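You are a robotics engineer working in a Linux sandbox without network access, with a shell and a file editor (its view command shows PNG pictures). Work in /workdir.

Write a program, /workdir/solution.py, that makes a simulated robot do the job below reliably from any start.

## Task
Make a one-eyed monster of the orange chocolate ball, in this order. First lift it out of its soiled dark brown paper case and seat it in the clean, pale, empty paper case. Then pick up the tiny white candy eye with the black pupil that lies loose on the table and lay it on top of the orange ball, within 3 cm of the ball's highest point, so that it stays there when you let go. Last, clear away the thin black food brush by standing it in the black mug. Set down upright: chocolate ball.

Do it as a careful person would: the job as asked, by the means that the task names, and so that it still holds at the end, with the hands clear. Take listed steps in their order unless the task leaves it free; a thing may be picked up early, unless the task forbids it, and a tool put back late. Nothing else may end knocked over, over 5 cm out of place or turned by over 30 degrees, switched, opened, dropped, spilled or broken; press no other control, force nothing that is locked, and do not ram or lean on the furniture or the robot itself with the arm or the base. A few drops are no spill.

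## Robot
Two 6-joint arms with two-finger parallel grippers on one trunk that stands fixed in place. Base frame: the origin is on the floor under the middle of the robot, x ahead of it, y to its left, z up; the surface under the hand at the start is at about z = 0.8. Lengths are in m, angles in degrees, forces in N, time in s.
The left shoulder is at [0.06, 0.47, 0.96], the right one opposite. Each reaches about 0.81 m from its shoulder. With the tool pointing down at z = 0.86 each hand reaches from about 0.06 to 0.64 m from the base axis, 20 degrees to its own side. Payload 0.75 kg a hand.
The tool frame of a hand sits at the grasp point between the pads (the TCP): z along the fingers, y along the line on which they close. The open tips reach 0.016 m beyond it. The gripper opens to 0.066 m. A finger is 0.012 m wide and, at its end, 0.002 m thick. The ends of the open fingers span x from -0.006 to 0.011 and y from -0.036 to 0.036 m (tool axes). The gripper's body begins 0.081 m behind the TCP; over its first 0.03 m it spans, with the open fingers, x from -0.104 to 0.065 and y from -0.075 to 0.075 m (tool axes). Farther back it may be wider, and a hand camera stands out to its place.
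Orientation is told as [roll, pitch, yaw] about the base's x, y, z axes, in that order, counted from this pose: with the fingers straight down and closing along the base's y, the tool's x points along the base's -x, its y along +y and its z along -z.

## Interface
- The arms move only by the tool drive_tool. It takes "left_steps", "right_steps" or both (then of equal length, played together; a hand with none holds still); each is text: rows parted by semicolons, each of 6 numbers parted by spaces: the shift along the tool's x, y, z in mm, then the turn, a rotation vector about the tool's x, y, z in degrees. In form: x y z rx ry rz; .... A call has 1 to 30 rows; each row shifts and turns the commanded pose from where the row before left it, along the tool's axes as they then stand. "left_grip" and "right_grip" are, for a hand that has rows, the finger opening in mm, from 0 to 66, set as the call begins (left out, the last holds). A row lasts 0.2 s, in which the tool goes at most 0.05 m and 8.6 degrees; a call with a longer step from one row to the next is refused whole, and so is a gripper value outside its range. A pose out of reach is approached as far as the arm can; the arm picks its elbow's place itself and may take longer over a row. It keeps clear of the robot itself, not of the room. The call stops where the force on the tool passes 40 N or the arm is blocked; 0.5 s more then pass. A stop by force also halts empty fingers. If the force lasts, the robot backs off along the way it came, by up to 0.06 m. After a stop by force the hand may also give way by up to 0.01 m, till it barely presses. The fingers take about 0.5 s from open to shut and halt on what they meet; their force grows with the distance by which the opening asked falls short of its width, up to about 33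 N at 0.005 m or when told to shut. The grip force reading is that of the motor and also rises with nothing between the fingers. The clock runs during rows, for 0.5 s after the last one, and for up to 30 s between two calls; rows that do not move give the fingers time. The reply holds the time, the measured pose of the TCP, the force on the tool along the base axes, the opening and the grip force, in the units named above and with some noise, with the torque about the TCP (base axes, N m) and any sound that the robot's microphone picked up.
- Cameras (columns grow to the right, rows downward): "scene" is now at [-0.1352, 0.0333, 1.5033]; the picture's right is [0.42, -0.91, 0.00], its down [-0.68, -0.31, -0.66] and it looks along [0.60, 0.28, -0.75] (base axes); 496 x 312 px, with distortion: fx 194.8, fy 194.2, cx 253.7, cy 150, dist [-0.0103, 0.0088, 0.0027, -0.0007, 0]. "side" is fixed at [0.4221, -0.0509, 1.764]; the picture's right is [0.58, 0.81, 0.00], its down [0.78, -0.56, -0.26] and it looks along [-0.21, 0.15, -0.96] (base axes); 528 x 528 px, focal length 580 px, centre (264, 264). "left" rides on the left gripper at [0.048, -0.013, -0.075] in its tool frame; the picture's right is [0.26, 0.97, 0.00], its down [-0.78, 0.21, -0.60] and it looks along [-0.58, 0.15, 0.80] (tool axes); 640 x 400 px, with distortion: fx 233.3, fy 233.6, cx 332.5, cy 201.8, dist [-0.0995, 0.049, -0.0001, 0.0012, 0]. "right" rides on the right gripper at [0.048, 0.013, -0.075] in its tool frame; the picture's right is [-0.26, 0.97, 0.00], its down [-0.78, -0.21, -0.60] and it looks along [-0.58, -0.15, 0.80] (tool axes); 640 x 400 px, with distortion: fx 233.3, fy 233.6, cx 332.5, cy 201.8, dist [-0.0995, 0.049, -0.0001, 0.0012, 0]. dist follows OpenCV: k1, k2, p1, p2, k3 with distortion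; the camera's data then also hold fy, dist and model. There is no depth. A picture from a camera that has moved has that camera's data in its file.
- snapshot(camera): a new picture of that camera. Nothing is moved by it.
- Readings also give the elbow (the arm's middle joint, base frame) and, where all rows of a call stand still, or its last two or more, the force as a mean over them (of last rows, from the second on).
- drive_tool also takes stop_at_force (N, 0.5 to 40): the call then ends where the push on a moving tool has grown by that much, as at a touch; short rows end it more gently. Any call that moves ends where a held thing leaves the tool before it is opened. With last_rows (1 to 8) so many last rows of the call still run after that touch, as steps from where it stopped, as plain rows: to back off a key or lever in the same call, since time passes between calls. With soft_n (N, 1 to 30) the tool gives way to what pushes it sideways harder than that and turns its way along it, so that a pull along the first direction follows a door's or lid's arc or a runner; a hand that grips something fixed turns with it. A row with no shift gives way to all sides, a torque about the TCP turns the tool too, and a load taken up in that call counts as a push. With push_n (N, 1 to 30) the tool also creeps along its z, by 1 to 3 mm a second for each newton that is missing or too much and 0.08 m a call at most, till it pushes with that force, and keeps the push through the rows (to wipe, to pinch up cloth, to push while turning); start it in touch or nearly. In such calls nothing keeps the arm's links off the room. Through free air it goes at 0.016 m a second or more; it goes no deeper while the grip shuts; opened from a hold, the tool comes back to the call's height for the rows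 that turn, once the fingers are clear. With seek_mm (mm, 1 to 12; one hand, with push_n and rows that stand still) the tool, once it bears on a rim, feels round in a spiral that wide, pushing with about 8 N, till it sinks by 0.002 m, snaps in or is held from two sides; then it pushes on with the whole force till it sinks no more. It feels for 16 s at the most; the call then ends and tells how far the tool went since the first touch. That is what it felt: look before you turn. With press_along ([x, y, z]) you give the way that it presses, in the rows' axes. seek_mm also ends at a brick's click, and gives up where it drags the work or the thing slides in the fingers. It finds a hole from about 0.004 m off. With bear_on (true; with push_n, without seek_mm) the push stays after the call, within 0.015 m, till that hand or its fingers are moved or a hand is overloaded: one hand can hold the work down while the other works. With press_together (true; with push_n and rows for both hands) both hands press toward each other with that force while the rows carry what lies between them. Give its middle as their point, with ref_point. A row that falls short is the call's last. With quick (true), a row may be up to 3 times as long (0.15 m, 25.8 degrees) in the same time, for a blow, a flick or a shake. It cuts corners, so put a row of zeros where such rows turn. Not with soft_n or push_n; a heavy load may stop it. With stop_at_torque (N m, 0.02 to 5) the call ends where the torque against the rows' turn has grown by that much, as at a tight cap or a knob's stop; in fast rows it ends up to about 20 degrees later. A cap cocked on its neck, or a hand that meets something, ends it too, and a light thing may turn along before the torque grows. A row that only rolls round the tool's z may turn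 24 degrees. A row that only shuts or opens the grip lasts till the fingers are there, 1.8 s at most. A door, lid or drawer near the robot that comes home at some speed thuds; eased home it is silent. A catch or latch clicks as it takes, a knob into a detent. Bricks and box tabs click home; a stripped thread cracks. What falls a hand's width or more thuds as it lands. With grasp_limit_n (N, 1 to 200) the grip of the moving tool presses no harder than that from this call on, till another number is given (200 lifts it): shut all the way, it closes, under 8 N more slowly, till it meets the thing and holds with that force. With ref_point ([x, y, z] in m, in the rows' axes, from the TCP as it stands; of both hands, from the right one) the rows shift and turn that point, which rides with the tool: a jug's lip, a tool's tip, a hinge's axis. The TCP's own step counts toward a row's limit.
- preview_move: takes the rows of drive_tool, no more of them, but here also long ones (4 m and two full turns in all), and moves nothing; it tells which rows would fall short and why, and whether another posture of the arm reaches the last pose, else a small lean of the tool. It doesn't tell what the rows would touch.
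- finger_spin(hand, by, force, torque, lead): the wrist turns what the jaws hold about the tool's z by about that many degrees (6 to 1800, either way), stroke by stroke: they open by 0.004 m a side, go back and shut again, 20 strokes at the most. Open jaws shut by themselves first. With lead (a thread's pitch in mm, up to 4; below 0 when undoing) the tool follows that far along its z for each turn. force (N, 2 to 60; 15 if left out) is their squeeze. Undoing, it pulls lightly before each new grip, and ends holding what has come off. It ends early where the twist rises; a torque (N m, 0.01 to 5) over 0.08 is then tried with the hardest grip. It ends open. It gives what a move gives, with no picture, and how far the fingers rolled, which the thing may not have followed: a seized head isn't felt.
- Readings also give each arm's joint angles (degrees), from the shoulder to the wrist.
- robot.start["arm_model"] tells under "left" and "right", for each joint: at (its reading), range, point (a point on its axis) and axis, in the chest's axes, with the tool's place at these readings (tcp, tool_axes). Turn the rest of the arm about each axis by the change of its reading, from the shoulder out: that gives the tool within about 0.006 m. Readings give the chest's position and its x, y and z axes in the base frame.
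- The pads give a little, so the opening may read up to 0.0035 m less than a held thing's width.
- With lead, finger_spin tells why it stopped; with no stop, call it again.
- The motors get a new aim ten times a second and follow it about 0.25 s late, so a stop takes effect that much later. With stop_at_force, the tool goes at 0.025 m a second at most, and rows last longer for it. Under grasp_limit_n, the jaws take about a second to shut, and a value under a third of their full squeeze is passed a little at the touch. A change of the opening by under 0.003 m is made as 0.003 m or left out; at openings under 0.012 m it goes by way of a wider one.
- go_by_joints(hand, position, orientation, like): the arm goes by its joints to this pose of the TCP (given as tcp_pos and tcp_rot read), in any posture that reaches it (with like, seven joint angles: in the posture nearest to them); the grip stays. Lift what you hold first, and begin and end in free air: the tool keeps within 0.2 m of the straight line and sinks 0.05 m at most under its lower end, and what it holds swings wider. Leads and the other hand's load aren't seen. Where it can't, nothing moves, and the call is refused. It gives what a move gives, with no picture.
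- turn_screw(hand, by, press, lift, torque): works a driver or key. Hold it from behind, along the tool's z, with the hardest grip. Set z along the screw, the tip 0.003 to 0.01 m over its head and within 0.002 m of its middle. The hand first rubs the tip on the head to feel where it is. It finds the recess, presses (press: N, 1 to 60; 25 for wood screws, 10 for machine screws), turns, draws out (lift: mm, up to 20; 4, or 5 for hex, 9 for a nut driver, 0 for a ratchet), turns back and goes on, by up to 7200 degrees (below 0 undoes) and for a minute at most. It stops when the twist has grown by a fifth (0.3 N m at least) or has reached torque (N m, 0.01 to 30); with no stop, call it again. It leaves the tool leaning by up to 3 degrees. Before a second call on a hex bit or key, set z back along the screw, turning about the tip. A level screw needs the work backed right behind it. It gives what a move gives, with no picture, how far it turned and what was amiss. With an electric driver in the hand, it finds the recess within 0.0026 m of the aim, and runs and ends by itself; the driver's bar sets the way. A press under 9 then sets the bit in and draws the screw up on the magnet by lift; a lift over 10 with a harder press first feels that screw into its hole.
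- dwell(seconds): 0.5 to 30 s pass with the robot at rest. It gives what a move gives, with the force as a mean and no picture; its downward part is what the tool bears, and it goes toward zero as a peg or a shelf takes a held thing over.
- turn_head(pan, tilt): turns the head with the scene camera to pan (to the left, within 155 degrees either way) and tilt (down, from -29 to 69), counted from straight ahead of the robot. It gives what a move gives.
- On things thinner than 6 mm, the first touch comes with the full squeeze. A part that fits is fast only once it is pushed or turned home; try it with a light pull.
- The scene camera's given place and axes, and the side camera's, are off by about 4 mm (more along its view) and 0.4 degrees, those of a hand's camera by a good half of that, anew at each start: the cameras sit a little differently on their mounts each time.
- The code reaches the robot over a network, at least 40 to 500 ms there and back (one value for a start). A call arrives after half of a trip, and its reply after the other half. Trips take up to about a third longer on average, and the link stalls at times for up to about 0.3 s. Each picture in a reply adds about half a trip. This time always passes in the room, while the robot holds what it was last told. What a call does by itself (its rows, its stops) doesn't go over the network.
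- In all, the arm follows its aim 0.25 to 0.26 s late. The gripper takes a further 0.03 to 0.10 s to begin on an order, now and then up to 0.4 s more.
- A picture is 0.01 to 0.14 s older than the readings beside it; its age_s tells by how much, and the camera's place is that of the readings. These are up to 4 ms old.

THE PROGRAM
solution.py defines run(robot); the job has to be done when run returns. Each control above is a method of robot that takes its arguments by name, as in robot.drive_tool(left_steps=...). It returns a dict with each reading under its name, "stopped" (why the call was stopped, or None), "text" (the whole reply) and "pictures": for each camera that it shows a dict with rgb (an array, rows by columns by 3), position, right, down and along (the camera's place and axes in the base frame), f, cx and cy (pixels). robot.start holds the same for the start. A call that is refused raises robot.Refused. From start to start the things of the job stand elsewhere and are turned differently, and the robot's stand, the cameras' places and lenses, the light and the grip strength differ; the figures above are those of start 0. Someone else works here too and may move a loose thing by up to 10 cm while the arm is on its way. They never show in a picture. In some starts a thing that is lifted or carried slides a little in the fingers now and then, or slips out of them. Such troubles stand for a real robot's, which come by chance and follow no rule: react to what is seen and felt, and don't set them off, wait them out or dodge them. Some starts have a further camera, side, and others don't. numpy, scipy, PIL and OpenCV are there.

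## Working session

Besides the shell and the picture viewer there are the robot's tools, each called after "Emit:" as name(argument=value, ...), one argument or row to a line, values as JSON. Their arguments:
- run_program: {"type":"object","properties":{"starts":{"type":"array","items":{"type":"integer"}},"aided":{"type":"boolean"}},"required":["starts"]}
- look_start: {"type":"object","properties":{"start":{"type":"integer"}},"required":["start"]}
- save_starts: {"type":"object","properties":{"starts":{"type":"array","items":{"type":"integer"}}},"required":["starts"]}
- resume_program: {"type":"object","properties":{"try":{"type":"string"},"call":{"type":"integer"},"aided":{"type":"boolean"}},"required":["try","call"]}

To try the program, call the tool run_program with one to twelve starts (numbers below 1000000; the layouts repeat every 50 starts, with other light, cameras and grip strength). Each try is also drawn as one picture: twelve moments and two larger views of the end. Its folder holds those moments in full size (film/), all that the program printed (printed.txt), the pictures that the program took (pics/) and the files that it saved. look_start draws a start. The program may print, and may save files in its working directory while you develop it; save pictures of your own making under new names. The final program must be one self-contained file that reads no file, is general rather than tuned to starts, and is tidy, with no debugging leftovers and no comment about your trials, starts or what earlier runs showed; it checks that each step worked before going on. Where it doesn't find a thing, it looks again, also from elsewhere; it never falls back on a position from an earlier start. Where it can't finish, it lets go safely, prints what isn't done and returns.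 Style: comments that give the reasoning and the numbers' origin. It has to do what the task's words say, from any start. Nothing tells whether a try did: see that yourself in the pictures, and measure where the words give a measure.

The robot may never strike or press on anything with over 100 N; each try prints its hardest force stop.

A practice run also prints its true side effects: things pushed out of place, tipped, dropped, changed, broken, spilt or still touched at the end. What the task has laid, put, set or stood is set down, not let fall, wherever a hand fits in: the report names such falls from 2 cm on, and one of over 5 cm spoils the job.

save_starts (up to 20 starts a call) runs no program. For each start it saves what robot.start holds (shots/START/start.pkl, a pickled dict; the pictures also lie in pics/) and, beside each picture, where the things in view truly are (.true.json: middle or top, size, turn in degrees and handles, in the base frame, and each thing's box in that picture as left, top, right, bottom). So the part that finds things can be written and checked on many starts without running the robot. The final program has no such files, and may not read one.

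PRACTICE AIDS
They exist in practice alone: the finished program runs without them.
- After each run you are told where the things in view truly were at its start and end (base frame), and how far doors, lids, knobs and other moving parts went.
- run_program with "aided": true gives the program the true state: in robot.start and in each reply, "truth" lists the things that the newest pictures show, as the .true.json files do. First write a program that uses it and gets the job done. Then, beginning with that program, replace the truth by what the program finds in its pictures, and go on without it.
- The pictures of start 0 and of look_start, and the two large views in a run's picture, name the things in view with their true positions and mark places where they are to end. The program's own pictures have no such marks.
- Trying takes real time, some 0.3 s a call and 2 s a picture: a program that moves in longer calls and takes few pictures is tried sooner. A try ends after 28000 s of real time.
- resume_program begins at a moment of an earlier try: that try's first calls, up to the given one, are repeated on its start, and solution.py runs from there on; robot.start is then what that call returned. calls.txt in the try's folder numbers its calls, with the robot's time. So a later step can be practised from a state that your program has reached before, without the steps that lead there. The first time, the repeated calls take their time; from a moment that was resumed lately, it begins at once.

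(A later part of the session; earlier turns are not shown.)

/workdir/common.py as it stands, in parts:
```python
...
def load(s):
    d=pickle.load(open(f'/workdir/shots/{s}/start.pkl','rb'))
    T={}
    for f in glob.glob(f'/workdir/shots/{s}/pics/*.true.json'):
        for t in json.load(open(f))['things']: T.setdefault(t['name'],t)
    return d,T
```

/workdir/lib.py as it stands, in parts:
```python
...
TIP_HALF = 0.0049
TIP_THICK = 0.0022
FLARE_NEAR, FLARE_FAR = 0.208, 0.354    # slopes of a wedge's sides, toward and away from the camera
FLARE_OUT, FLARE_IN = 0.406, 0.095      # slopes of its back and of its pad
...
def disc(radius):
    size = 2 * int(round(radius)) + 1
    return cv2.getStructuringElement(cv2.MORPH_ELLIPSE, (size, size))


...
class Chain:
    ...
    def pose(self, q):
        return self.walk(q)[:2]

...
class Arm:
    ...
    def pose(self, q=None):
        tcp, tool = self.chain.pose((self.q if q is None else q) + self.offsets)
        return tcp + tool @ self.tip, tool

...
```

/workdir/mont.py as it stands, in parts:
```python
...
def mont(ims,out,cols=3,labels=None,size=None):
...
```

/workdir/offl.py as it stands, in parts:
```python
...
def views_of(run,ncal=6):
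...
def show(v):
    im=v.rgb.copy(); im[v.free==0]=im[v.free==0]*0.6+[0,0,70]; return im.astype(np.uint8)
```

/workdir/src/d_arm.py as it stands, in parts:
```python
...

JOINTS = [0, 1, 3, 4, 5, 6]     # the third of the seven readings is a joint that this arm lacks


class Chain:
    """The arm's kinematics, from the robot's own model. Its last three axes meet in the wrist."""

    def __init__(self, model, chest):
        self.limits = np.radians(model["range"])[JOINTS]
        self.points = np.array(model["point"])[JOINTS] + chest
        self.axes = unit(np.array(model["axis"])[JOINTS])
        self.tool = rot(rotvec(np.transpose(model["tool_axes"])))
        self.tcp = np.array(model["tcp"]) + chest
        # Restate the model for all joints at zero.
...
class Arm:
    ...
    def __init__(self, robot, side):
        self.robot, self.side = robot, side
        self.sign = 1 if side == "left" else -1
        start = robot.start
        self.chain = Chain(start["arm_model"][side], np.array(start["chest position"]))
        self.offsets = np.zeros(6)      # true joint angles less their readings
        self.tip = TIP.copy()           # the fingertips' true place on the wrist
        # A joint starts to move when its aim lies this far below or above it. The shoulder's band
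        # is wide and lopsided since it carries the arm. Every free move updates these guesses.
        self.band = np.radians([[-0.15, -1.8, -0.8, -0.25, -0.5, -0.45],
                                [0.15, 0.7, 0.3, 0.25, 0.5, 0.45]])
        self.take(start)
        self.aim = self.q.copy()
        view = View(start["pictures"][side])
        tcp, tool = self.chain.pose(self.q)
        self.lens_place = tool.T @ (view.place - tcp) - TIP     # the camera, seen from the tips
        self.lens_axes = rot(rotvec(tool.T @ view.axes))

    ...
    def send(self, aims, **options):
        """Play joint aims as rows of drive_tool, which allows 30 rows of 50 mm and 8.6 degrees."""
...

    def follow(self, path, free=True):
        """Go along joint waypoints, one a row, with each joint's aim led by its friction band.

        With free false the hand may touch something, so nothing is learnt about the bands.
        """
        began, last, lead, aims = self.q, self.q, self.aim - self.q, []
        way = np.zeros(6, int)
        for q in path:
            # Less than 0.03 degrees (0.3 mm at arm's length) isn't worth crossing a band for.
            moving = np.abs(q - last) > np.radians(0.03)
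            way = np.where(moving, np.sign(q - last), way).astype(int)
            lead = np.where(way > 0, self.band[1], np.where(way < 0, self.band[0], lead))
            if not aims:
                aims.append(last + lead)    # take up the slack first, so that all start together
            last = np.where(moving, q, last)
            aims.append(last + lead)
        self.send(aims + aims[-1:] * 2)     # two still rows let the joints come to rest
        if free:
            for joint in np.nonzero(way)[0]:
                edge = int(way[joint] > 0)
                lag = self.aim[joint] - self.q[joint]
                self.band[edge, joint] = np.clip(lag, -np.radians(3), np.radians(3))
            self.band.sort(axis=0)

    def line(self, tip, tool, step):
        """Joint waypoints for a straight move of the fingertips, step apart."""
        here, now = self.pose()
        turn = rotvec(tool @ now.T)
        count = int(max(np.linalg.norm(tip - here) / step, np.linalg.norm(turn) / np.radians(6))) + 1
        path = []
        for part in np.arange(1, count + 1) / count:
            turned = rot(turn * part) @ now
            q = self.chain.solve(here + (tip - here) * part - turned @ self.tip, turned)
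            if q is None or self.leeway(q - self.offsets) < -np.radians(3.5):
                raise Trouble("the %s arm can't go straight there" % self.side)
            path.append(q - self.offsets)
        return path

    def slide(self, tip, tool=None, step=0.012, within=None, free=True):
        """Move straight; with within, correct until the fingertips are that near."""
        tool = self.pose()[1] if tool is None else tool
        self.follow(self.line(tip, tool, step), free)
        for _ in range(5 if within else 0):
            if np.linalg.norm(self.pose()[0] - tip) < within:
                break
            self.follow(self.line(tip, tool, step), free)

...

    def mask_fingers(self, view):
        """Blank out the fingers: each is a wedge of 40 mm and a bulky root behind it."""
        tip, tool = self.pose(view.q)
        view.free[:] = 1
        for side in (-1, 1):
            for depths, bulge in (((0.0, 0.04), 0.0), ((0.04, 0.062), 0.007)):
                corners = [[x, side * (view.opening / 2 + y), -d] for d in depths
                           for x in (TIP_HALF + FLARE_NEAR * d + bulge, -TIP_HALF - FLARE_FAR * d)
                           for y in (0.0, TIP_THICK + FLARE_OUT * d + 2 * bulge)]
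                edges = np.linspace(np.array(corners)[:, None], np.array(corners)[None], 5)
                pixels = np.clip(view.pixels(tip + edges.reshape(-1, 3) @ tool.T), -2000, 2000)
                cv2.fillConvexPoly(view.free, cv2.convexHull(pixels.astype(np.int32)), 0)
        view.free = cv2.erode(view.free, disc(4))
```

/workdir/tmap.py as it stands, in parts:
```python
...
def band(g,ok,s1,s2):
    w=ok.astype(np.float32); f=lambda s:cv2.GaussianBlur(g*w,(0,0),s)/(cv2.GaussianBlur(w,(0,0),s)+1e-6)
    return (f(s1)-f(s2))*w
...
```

```bash
cd /workdir && cat common.py mont.py offl.py vis0.py && cat shots/0/pics/000_scene.true.json && cat src/exp4.py
```

```text
import pickle, json, glob, os, numpy as np
def load(s):
    d=pickle.load(open(f'/workdir/shots/{s}/start.pkl','rb'))
    T={}
    for f in glob.glob(f'/workdir/shots/{s}/pics/*.true.json'):
        for t in json.load(open(f))['things']: T.setdefault(t['name'],t)
    return d,T
import sys,cv2,numpy as np
def mont(ims,out,cols=3,labels=None,size=None):
    ims=[cv2.imread(i) if isinstance(i,str) else np.ascontiguousarray(i[...,::-1]) for i in ims]
    if size: ims=[cv2.resize(i,size,interpolation=cv2.INTER_AREA if size[0]<i.shape[1] else cv2.INTER_CUBIC) for i in ims]
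    H=max(i.shape[0] for i in ims);W=max(i.shape[1] for i in ims)
    rows=(len(ims)+cols-1)//cols
    M=np.zeros((rows*H,cols*W,3),np.uint8)
    for k,i in enumerate(ims):
        y,x=(k//cols)*H,(k%cols)*W
        M[y:y+i.shape[0],x:x+i.shape[1]]=i
        if labels: cv2.putText(M,str(labels[k]),(x+3,y+14),0,0.45,(255,255,255),1)
    cv2.imwrite(out,M)
import pickle,os,numpy as np,cv2,glob,importlib
os.system('cat /workdir/src/[a-y]_*.py > /workdir/lib.py')
import lib
from lib import *
from mont import mont
np.set_printoptions(precision=2,suppress=True,linewidth=200)
def views_of(run,ncal=6):
    start,log=pickle.load(open(f'/workdir/runs/{run}/log.pkl','rb'))
    class R:
        def snapshot(s,camera): return s.cur
    R=R();R.start=start
    arms={h:Arm(R,h) for h in ['left','right']}
    V=[]
    for n,(name,kw,r) in enumerate(log):
        if not isinstance(r,dict): continue
        if name=='snapshot':
            R.cur=r; c=kw['camera']
            if c in arms: v=arms[c].look()
            else: v=View(r['pictures'][c]); v.arm=None
            v.cam=c; v.n=n+1; v.truth={t['name']:t for t in r.get('truth',[])}; V.append(v)
        elif 't' in r:
            for a in arms.values(): a.take(r)
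    f=f'/workdir/runs/{run}/cal.pkl'
    if os.path.exists(f):
        for h,c in pickle.load(open(f,'rb')).items(): a=arms[h]; a.offsets,a.tip,a.lens_place,a.lens_axes=c
    else:
        cal=[]
        for h,a in arms.items():
            own=[v for v in V if v.cam==h][:ncal]; calibrate_mount(a,own); cal+=own
        calibrate_joints(list(arms.values()),cal)
        pickle.dump({h:(a.offsets,a.tip,a.lens_place,a.lens_axes) for h,a in arms.items()},open(f,'wb'))
    for v in V:
        if v.arm: v.arm.mount(v,v.q); v.arm.mask_fingers(v)
    return V,arms,start
def truth(s):
    from common import load
    return load(s)[1]
def show(v):
    im=v.rgb.copy(); im[v.free==0]=im[v.free==0]*0.6+[0,0,70]; return im.astype(np.uint8)
import pickle,sys
sys.path.insert(0,'src')
from kin0 import *
from scipy.optimize import least_squares
from scipy.ndimage import map_coordinates
np.set_printoptions(precision=2,suppress=True,linewidth=200)
m_,XF,CAM=pickle.load(open('fingfit.pkl','rb'))
class View:
    def __init__(s,pic,c=None,R=None):
        s.rgb=pic['rgb'].astype(np.float32)
        s.c=np.array(pic['position']) if c is None else c
        s.R=np.array([pic['right'],pic['down'],pic['along']]).T if R is None else R
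        s.K=np.array([[pic['f'],0,pic['cx']],[0,pic.get('fy',pic['f']),pic['cy']],[0,0,1]]); s.D=np.array(pic.get('dist',np.zeros(5)),float)
    def proj(s,P):
        Q=(np.asarray(P)-s.c)@s.R; x=Q[...,0]/Q[...,2];y=Q[...,1]/Q[...,2]; r=x*x+y*y
        k1,k2,p1,p2,k3=s.D; g=1+r*(k1+r*(k2+r*k3))
        return np.stack([s.K[0,0]*(x*g+2*p1*x*y+p2*(r+2*x*x))+s.K[0,2],s.K[1,1]*(y*g+p1*(r+2*y*y)+2*p2*x*y)+s.K[1,2]],-1)
    def rays(s,uv):
        n=cv2.undistortPointsIter(np.asarray(uv,float).reshape(-1,1,2),s.K,s.D,None,None,(3,30,1e-6))[:,0]
        d=np.c_[n,np.ones(len(n))]@s.R.T
        return d/np.linalg.norm(d,axis=1)[:,None]
def handview(l,start):
    h=l['cam'];p,R=pose(l['r'],h); x=XF[(start,h)]
    return View(l['pic'],p+R@(CAM[h][0]+x[:3])/1000,R@rv(np.radians(x[3:]))@CAM[h][1])
def samp(im,uv): return map_coordinates(im,[uv[...,1],uv[...,0]],order=1,mode='nearest')
def fit_ball(v,rad=0.032):
    R,G,B=np.moveaxis(cv2.GaussianBlur(v.rgb,(0,0),0.7),-1,0)
    F=R-G-B
    M=((G<0.47*R)&(B<0.16*R)&(R>90)).astype(np.uint8)
    M=cv2.morphologyEx(M,cv2.MORPH_CLOSE,np.ones((5,5)))
    dt=cv2.distanceTransform(M,cv2.DIST_L2,5)
    y,x=np.unravel_index(dt.argmax(),dt.shape)
    if dt.max()<6: return None
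    n,lab=cv2.connectedComponents(M); ys,xs=np.nonzero(lab==lab[y,x])
    d=v.rays(np.c_[xs,ys]); a=d.mean(0); a/=np.linalg.norm(a); al=np.sqrt(2*np.mean(np.arccos(np.clip(d@a,-1,1))**2))
    for W in [0.3,0.12,0.06]:
        e1=np.cross(a,[0.3,.5,.1]);e1/=np.linalg.norm(e1);e2=np.cross(a,e1)
        ph=np.linspace(0,2*np.pi,120,endpoint=False); w=max(W*al,3.5/233)
        t=al+np.arange(-w,w,0.25/233)
        dirs=np.cos(t)[None,:,None]*a+np.sin(t)[None,:,None]*(np.cos(ph)[:,None,None]*e1+np.sin(ph)[:,None,None]*e2)
        pr=samp(F,v.proj(v.c+dirs)); g=pr[:,:-8]-pr[:,8:]; k=g.argmax(1); st=g.max(1)
        D=dirs[np.arange(120),k+4]; ok=st>0.3*np.percentile(st,75)
        def res(x): 
            aa=x/np.linalg.norm(x); return (np.arccos(D[ok]@aa)-np.arcsin(rad/np.linalg.norm(x)))*233
        x=least_squares(res,a*rad/np.sin(al),loss='cauchy',f_scale=0.5).x
        a=x/np.linalg.norm(x);al=np.arcsin(rad/np.linalg.norm(x))
    r=res(x)
    return v.c+x,(np.abs(r)<0.7).sum()/120,np.median(np.abs(r)),np.linalg.norm(x)
{"time_s": 0.0, "things": [{"name": "chocolate bomb", "centre": [0.43, -0.09, 0.833], "size": [0.064, 0.064, 0.064], "yaw": -90.0, "tilt": 0, "foot_top_z": [0.801, 0.865], "box": [331, 166, 349, 181]}, {"name": "paper case", "centre": [0.421, 0.115, 0.814], "size": [0.079, 0.079, 0.029], "yaw": 43.0, "tilt": 0, "foot_top_z": [0.8, 0.829], "box": [283, 152, 300, 167]}, {"name": "candy eye", "centre": [0.28, 0.016, 0.802], "size": [0.011, 0.01, 0.004], "yaw": 102.0, "tilt": 0, "foot_top_z": [0.8, 0.804]}, {"name": "food brush", "centre": [0.287, 0.038, 0.803], "size": [0.153, 0.007, 0.006], "yaw": -180.0, "tilt": 0, "foot_top_z": [0.8, 0.806], "box": [293, 180, 303, 210]}, {"name": "mug", "centre": [0.373, 0.266, 0.847], "size": [0.116, 0.078, 0.095], "yaw":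 5.0, "tilt": 0, "foot_top_z": [0.8, 0.895], "handles": [[0.426, 0.271, 0.855]], "box": [245, 140, 264, 169]}, {"name": "soiled paper case", "centre": [0.43, -0.09, 0.814], "size": [0.079, 0.079, 0.029], "yaw": -90.0, "tilt": 0, "foot_top_z": [0.8, 0.829], "box": [330, 167, 350, 182]}, {"name": "skeleton hand ornament", "centre": [0.648, 0.218, 0.821], "size": [0.175, 0.135, 0.041], "yaw": -90.0, "tilt": 0, "foot_top_z": [0.8, 0.841], "box": [272, 115, 301, 136]}, {"name": "left eye of the bomb", "centre": [0.655, 0.06, 0.866], "size": [0.011, 0.01, 0.004], "yaw": -79.0, "tilt": 15, "foot_top_z": [0.863, 0.87]}, {"name": "right eye of the bomb", "centre": [0.663, 0.043, 0.866], "size": [0.011, 0.01, 0.004], "yaw": -116.0, "tilt": 16, "foot_top_z": [0.862, 0.87]}, {"name": "left table drawer", "centre": [0.471, 0.37, 0.683], "handles": [[0.256, 0.37, 0.708]], "moves": "slides", "axis": [-1.0, 0.0, 0.0], "now": 0.0, "shut_open": [0.0, 0.36], "box": [214, 177, 237, 187]}, {"name": "chocolate bomb with eyes", "centre": [0.661, 0.053, 0.833], "size": [0.064, 0.064, 0.064], "yaw": -90.0, "tilt": 0, "foot_top_z": [0.801, 0.866], "box": [312, 123, 325, 134]}]}def run(robot):
    import pickle
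    a=Arm(robot,'right'); D=[]
    q=a.joints(np.array([0.40,-0.16,0.93]),attitude(np.radians(42),np.radians(30)))
    a.jump(q)
    def rec(tag): D.append((tag,a.aim.copy(),a.q.copy()))
    for i in range(4): a.send([a.aim]); rec('still')
    for j,st,n in [(0,.08,8),(1,.2,18),(2,.12,16),(3,.12,10),(4,.12,14)]:
        for d in [1,-1,1]:
            for i in range(n if d<0 or j!=1 else n//2+4):
                aim=a.aim.copy(); aim[j]+=np.radians(st)*d
                a.send([aim,aim]); rec(j)
    for i in range(4): a.take(robot.dwell(seconds=2)); rec('dwell')
    pickle.dump(D,open('D.pkl','wb'))
```

View /workdir/start0/pics/000_side.png

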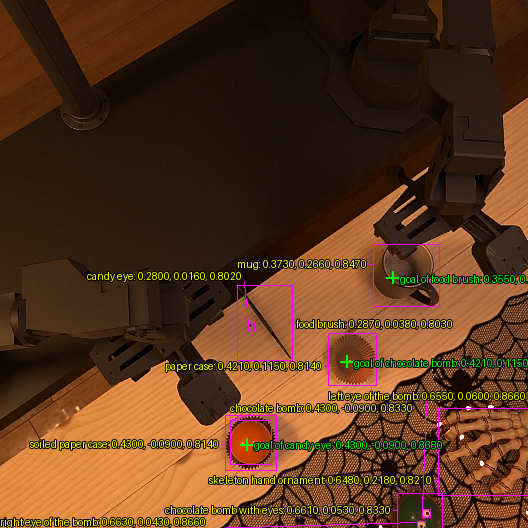

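```bash
cd /workdir && cat > t5.py <<'E'
from offl import *
V,arms,start=views_of('006_start3')
print([(i,v.cam) for i,v in enumerate(V)])
mont([show(v) for v in V[1:13]],'pics/a.png',3,labels=list(range(1,13)),size=(560,350))
E
python t5.py
```

```text
[(0, 'scene'), (1, 'left'), (2, 'left'), (3, 'left'), (4, 'left'), (5, 'left'), (6, 'left'), (7, 'right'), (8, 'right'), (9, 'right'), (10, 'right'), (11, 'right'), (12, 'right'), (13, 'right'), (14, 'right'), (15, 'right'), (16, 'right'), (17, 'right'), (18, 'left'), (19, 'left'), (20, 'left'), (21, 'left'), (22, 'left'), (23, 'left'), (24, 'left'), (25, 'left'), (26, 'left'), (27, 'left')]
```

View /workdir/pics/a.png

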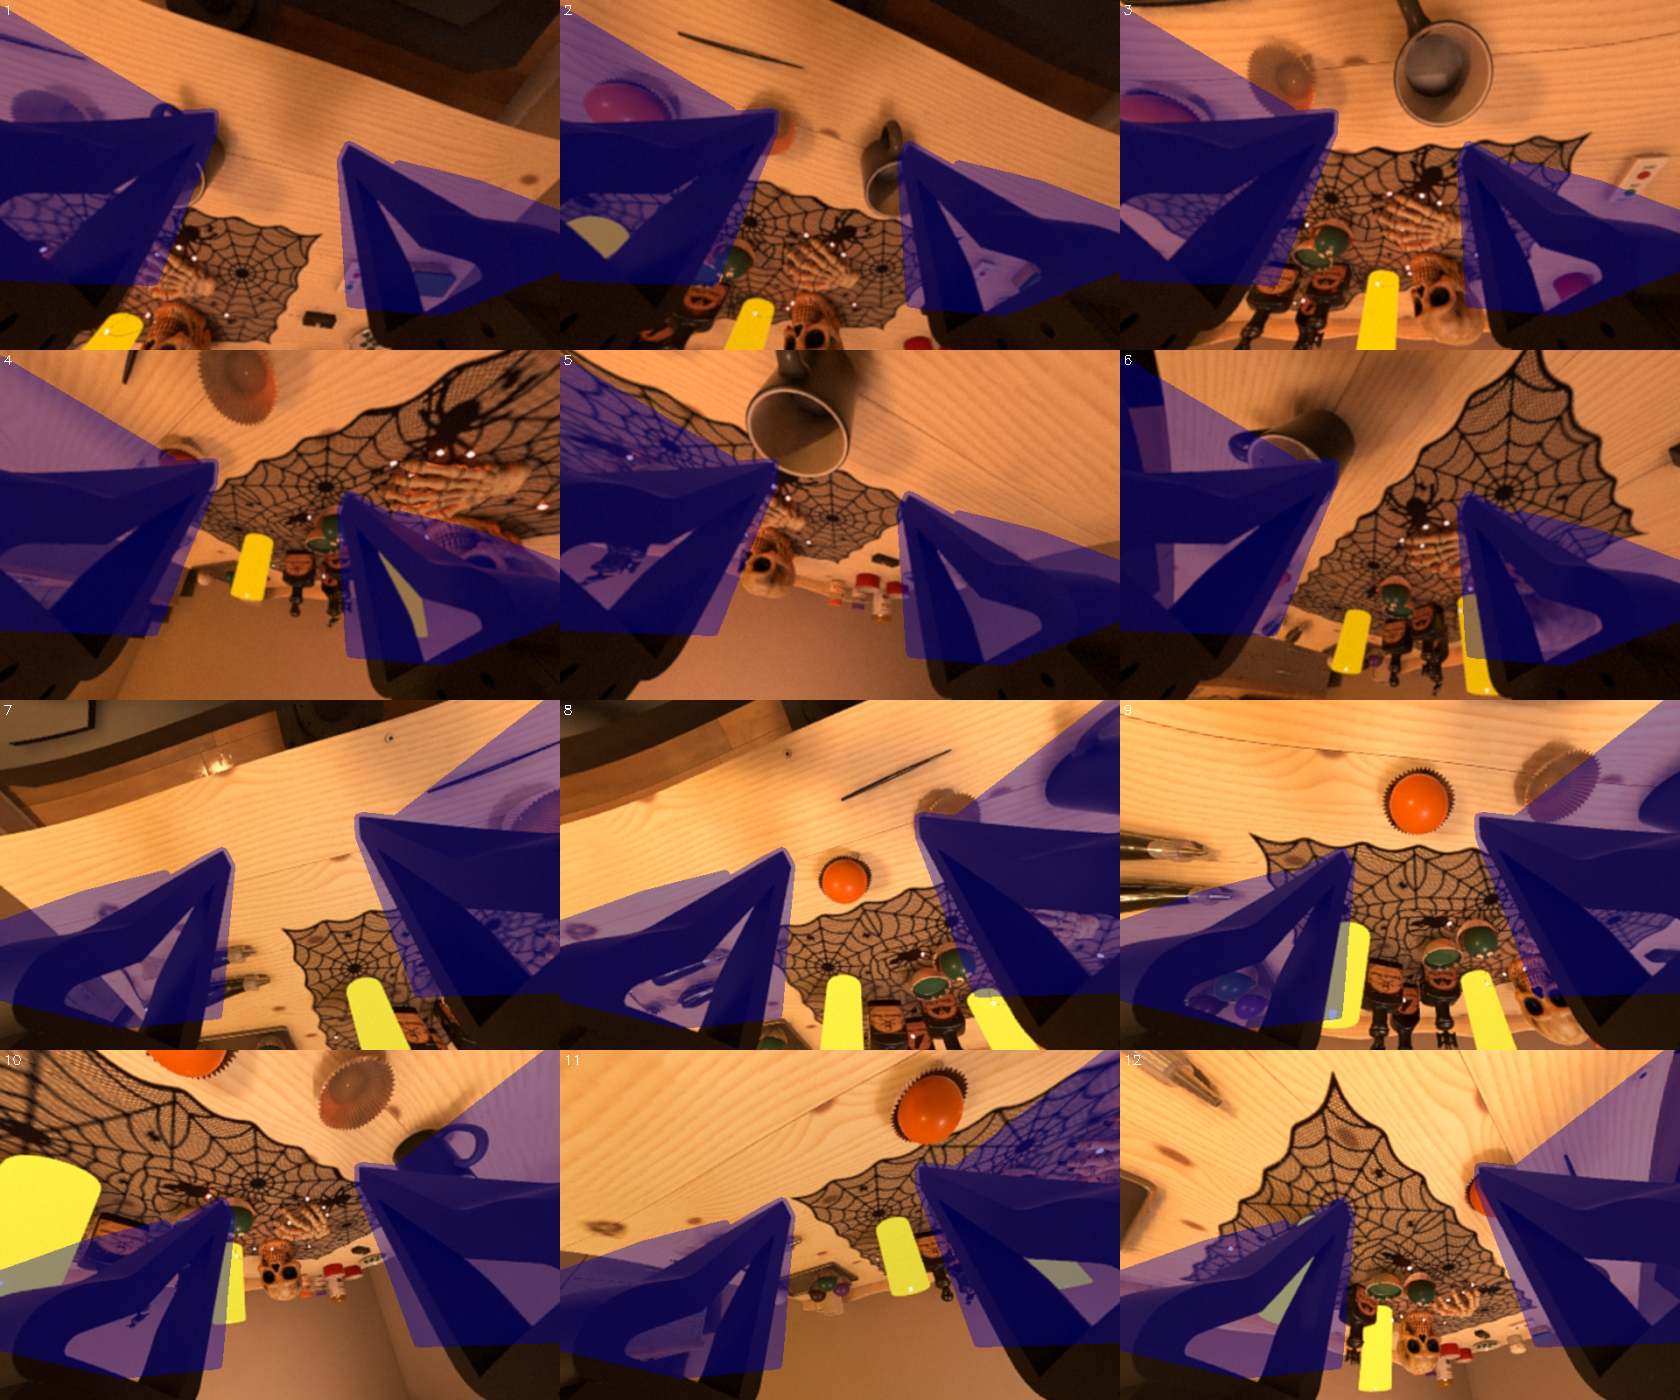

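```bash
cd /workdir && cat > t5.py <<'E'
from offl import *
V,arms,start=views_of('006_start3')
def mask(self,view,depths,prm):
    tip, tool = self.pose(view.q)
    view.free[:] = 1
    for side in (-1, 1):
        for k in range(len(prm)-1):
            corners = [[x, side * (view.opening / 2 + y), -d] for d,xn,xf,yi,yo in prm[k:k+2]
                       for x in (xn,xf) for y in (yi,yo)]
            edges = np.linspace(np.array(corners)[:, None], np.array(corners)[None], 9)
            pixels = np.clip(view.pixels(tip + edges.reshape(-1, 3) @ tool.T), -2000, 2000)
            cv2.fillConvexPoly(view.free, cv2.convexHull(pixels.astype(np.int32)), 0)
w=lambda d:(d,TIP_HALF+FLARE_NEAR*d,-TIP_HALF-FLARE_FAR*d,0,TIP_THICK+FLARE_OUT*d)
ims=[]
for v in [V[5],V[11]]:
  for prm in ([w(0),w(.04)],[w(0),w(.04),w(.06),w(0.075)],):
    mask(v.arm,v,None,prm); im=np.clip(v.rgb**0.6*9.2,0,255); im[v.free==0]=im[v.free==0]*0.8+[0,0,50]; ims.append(im.astype(np.uint8))
mont(ims,'pics/a.png',2)
print(arms['left'].lens_place,arms['right'].lens_place)
E
python t5.py; ls runs/004_start0/pics | head -50; grep -n "grip" runs/004_start0/calls.txt | cut -c1-150 | head
```

```text
[ 0.04 -0.01 -0.09] [ 0.04  0.01 -0.09]
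000_left.json
000_left.png
000_right.json
000_right.png
000_scene.json
000_scene.png
000_side.json
000_side.png
006_right.json
006_right.png
008_right.json
008_right.png
010_right.json
010_right.png
012_right.json
012_right.png
015_right.json
015_right.png
017_right.json
017_right.png
019_right.json
019_right.png
022_right.json
022_right.png
024_right.json
024_right.png
026_right.json
026_right.png
029_right.json
029_right.png
031_right.json
031_right.png
033_right.json
033_right.png
037_right.json
037_right.png
152_left.json
152_left.png
154_left.json
154_left.png
157_left.json
157_left.png
159_left.json
159_left.png
163_right.json
163_right.png
165_right.json
165_right.png
167_right.json
167_right.png
```

View /workdir/pics/a.png

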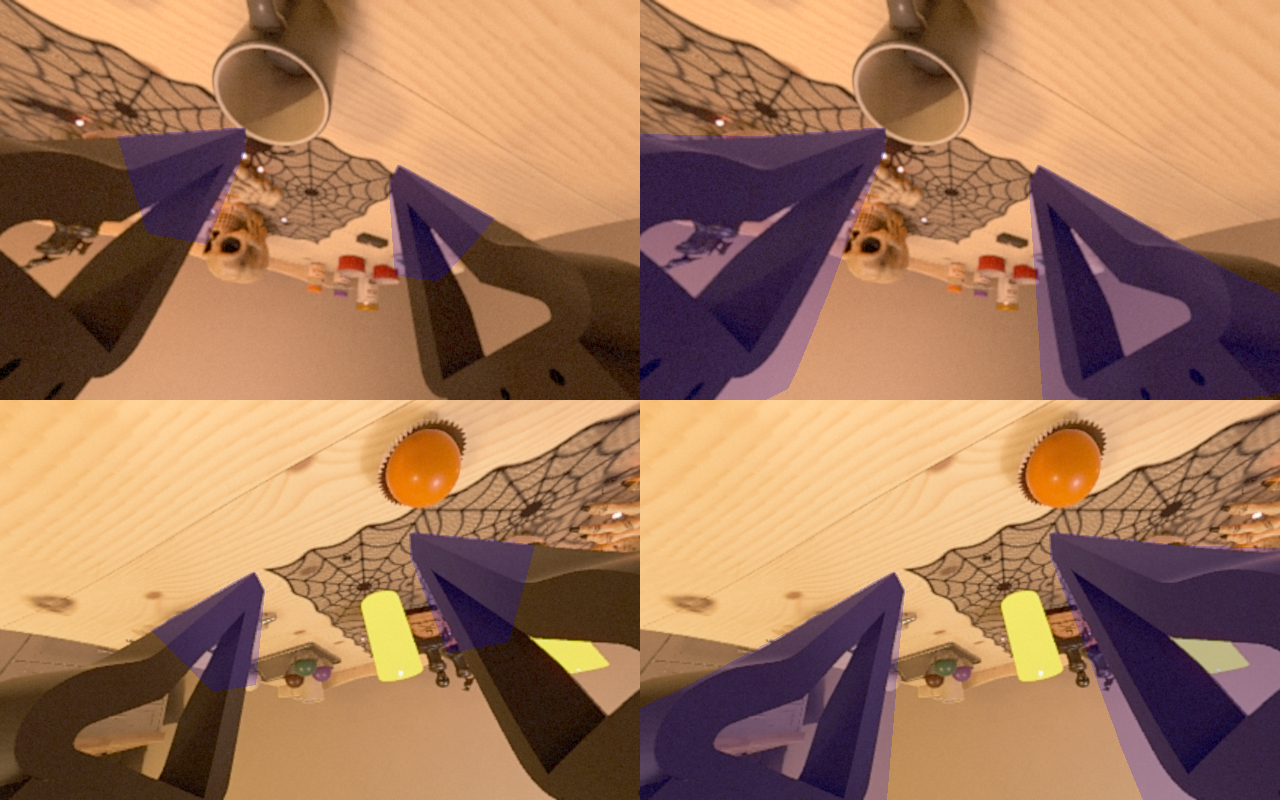

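```bash
cd /workdir && cat > t6.py <<'E'
from common import *
import collections
D=collections.defaultdict(list)
for s in range(40):
    d,T=load(s)
    if 'chocolate bomb' not in T: print('nob',s); continue
    b=np.array(T['chocolate bomb']['centre'])
    for n,t in T.items():
        if 'size' in t: D[n].append(np.r_[np.array(t['centre'])[:2]-b[:2],t['size'][:2],t['foot_top_z'][1]])
for n,v in D.items():
    v=np.array(v); print('%-32s'%n,len(v),v.min(0).round(3),v.max(0).round(3))
d,T=load(0)
print(d['arm_model']['left']['range'],d['arm_model']['right']['range'])
for s in range(40):
    d,T=load(s)
    print(s,*[(np.array(T[n]['centre'][:2])*1000).astype(int) if n in T else None for n in ['chocolate bomb','paper case','candy eye','food brush','mug']],T.get('food brush',{}).get('yaw'),T.get('mug',{}).get('yaw'))
E
python t6.py
```

```text
chocolate bomb                   40 [0.    0.    0.064 0.064 0.865] [0.    0.    0.064 0.064 0.865]
paper case                       40 [-0.112  0.098  0.079  0.079  0.829] [0.01  0.241 0.079 0.079 0.829]
candy eye                        36 [-0.194 -0.051  0.011  0.01   0.804] [0.031 0.193 0.011 0.01  0.804]
food brush                       40 [-0.174  0.107  0.153  0.007  0.806] [-0.077  0.313  0.153  0.007  0.806]
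mug                              40 [-0.126  0.243  0.116  0.078  0.895] [0.008 0.421 0.116 0.078 0.895]
soiled paper case                40 [0.    0.    0.079 0.079 0.829] [0.    0.    0.079 0.079 0.829]
skeleton hand ornament           10 [0.218 0.308 0.175 0.135 0.841] [0.218 0.308 0.175 0.135 0.841]
left eye of the bomb             13 [0.225 0.15  0.011 0.01  0.87 ] [0.225 0.15  0.011 0.01  0.87 ]
right eye of the bomb            6 [0.233 0.133 0.011 0.01  0.87 ] [0.233 0.133 0.011 0.01  0.87 ]
chocolate bomb with eyes         9 [0.231 0.143 0.064 0.064 0.866] [0.231 0.143 0.064 0.064 0.866]
teaspoon                         3 [ 0.15  -0.58   0.14   0.029  0.814] [ 0.15  -0.58   0.14   0.029  0.814]
round piping nozzle              4 [ 0.092 -0.304  0.029  0.029  0.832] [ 0.092 -0.304  0.029  0.029  0.832]
short flameless candle           3 [ 0.268 -0.098  0.076  0.076  0.95 ] [ 0.268 -0.098  0.076  0.076  0.95 ]
grass piping nozzle              1 [ 0.171 -0.304  0.029  0.029  0.831] [ 0.171 -0.304  0.029  0.029  0.831]
paper case of the bomb with eyes 2 [0.232 0.14  0.079 0.079 0.83 ] [0.232 0.14  0.079 0.079 0.83 ]
[[-175.0, 175.0], [-104.0, 70.0], [0.0, 0.0], [2.0, 178.0], [-175.0, 175.0], [-105.0, 126.0], [-175.0, 175.0]] [[-175.0, 175.0], [-104.0, 70.0], [0.0, 0.0], [2.0, 178.0], [-175.0, 175.0], [-105.0, 126.0], [-175.0, 175.0]]
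0 [430 -90] [421 115] [280  16] [287  38] [373 266] -180.0 5.0
1 [480 -90] [458  70] [445  -8] [322  27] [464 215] -125.0 43.0
2 [480 -90] [472  62] [359 -75] [388  76] [443 227] -91.0 -153.0
3 [430 -90] [397  70] [ 249 -105] [318  17] [380 238] -85.0 -156.0
4 [480 -90] [449  45] [323 -11] [330 200] [468 299] -142.0 113.0
5 [430 -90] [424  89] [278 -86] [281 181] [421 244] -78.0 59.0
6 [480 -40] [448  76] [316 109] [354 205] [478 257] -91.0 -74.0
7 [430 -90] [395  32] [281   2] [269 118] [424 298] 59.0 -175.0
8 [ 430 -140] [397 -17] [ 299 -144] [287 -22] [403 171] -106.0 -98.0
9 [430 -90] [407  74] [244 -76] [293 120] [331 291] -127.0 86.0
10 [430 -90] [427  68] [273   9] [269 141] [356 293] 131.0 -178.0
11 [480 -40] [439  71] None [349 226] [484 306] 48.0 76.0
12 [480 -90] [469  39] None [325 119] [454 261] -102.0 -37.0
13 [480 -90] [476  30] [303 -85] [334  63] [467 153] -120.0 66.0
14 [ 430 -140] [409   7] [ 293 -171] [290 135] [438 169] 25.0 -83.0
15 [430 -40] [436  88] [344  17] [353 149] [418 361] 100.0 -73.0
16 [430 -40] [415 142] [320  -5] [314 122] [413 336] -64.0 -56.0
17 [ 430 -140] [420  16] [ 275 -122] [273  24] [382 179] 94.0 129.0
18 [ 430 -140] [391  15] [342 -75] [306 136] [435 216] -137.0 87.0
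19 [430 -90] [420  70] [ 312 -129] [351 138] [368 290] 92.0 -167.0
20 [ 430 -140] [404   8] [ 246 -134] [326  54] [341 227] -95.0 -171.0
21 [430 -40] [318  79] [236 -33] [285 170] [341 322] -160.0 107.0
22 [480 -90] [454  53] [ 360 -115] [351  34] [447 206] 84.0 93.0
23 [480 -40] [490  82] None [364 170] [445 294] -17.0 96.0
24 [430 -40] [413 130] [313  15] [284 166] [396 358] 117.0 56.0
25 [430 -90] [413  68] [ 330 -141] [293 223] [387 298] -96.0 99.0
26 [480 -40] [448 141] [495  36] [354  94] [454 277] 85.0 108.0
27 [ 480 -140] [480   0] [ 358 -151] [393  47] [469 219] 66.0 -139.0
28 [480 -90] [481  66] None [350 113] [420 216] -90.0 76.0
29 [480 -90] [453   8] [475 103] [328 147] [435 228] 99.0 8.0
30 [430 -90] [401  90] [284 -66] [277  38] [304 211] -56.0 168.0
31 [ 430 -140] [408 101] [461 -73] [315   3] [392 231] 177.0 -177.0
32 [430 -90] [406  58] [282 -23] [324 165] [414 301] 161.0 -78.0
33 [ 430 -140] [407  55] [274 -11] [266 122] [411 281] -54.0 104.0
34 [ 480 -140] [452  15] [ 389 -142] [306  55] [412 246] -89.0 127.0
35 [430 -90] [430  50] [287   9] [312 116] [388 287] 144.0 142.0
36 [480 -90] [485  96] [325 -42] [376 197] [480 218] -125.0 90.0
37 [430 -40] [417  65] [262   7] [267 141] [414 206] -66.0 166.0
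38 [430 -90] [410 101] [284 -26] [295 188] [430 218] 21.0 90.0
39 [430 -90] [416  72] [324  35] [284  93] [381 316] 98.0 166.0
```

```bash
cd /workdir && python - <<'E'
import re
s=open('src/d_arm.py').read()
a=s.index("    def mask_fingers(self, view):")
s=s[:a]+'''    def mask_fingers(self, view):
        """Blank out the fingers, as far back as the camera sees them."""
        tip, tool = self.pose(view.q)
        view.free[:] = 1
        for corners in finger_corners(view.opening, (0.0, 0.08)):
            edges = np.linspace(corners[:, None], corners[None], 9).reshape(-1, 3)
            pixels = np.clip(view.pixels(tip + edges @ tool.T), -2000, 2000)
            cv2.fillConvexPoly(view.free, cv2.convexHull(pixels.astype(np.int32)), 0)
        view.free = cv2.erode(view.free, disc(4))


'''
s=s.replace('''class Chain:
''','''def finger_corners(opening, depths):
    """For each finger, the corners of its cross sections at these depths behind the tips."""
    return np.array([[[x, side * (opening / 2 + y), -d] for d in depths
                      for x in (TIP_HALF + FLARE_NEAR * d, -TIP_HALF - FLARE_FAR * d)
                      for y in (0.0, TIP_THICK + FLARE_OUT * d)] for side in (-1, 1)])


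class Chain:
''')
old=s[s.index("    def follow(self"):s.index("    def line(self")]
new='''    def follow(self, path, free=True):
        """Go along joint waypoints, one a row, with each joint's aim led by its friction band.

        With free false the hand may touch something, so nothing is learnt about the bands.
        """
        last, lead, aims = self.q, self.aim - self.q, []
        way = np.zeros(6, int)
        for q in path:
            # A step that moves the tips by under 0.5 mm isn't worth crossing a band for.
            moving = np.abs(q - last) * LEVERS > 0.0005
            way = np.where(moving, np.sign(q - last), way).astype(int)
            lead = np.where(way > 0, self.band[1], np.where(way < 0, self.band[0], lead))
            if not aims:
                aims.append(last + lead)    # take up the slack first, so that all start together
            last = np.where(moving, q, last)
            aims.append(last + lead)
        self.send(aims + aims[-1:] * 2)     # two still rows let the joints come to rest
        if free:
            for joint in np.nonzero(way * LEARNING)[0]:
                edge = int(way[joint] > 0)
                lag = np.clip(self.aim[joint] - self.q[joint], -np.radians(3.5), np.radians(3.5))
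                self.band[edge, joint] += LEARNING[joint] * (lag - self.band[edge, joint])
            self.band.sort(axis=0)

'''
s=s.replace(old,new)
s=s.replace('''JOINTS = [0, 1, 3, 4, 5, 6]     # the third of the seven readings is a joint that this arm lacks
''','''JOINTS = [0, 1, 3, 4, 5, 6]     # the third of the seven readings is a joint that this arm lacks
LEVERS = np.array([0.6, 0.6, 0.45, 0.2, 0.2, 0.08])     # roughly, from each joint to the tips
# The share of a miss that goes into a joint's friction band. The joints that carry no weight
# have narrow, steady bands; the others change with the posture.
LEARNING = np.array([0.0, 0.7, 0.6, 0.0, 0.5, 0.0])
''')
s=s.replace('''np.radians([[-0.15, -1.8, -0.8, -0.25, -0.5, -0.45],
                                [0.15, 0.7, 0.3, 0.25, 0.5, 0.45]])''','''np.radians([[-0.12, -1.8, -0.75, -0.2, -0.55, -0.2],
                                [0.12, 0.3, 0.15, 0.2, 0.2, 0.2]])''')
s=s.replace("range(5 if within else 0)","range(3 if within else 0)")
open('src/d_arm.py','w').write(s)
E
cat > t5.py <<'E'
from offl import *
import glob
fs=sorted(glob.glob('runs/005_start1/pics/*_left.png')+glob.glob('runs/005_start1/pics/*_right.png'))
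print(len(fs))
mont(fs[2:26],'pics/a.png',4,labels=[f[-14:] for f in fs[2:26]],size=(480,300))
E
python t5.py
```

```text
30
```

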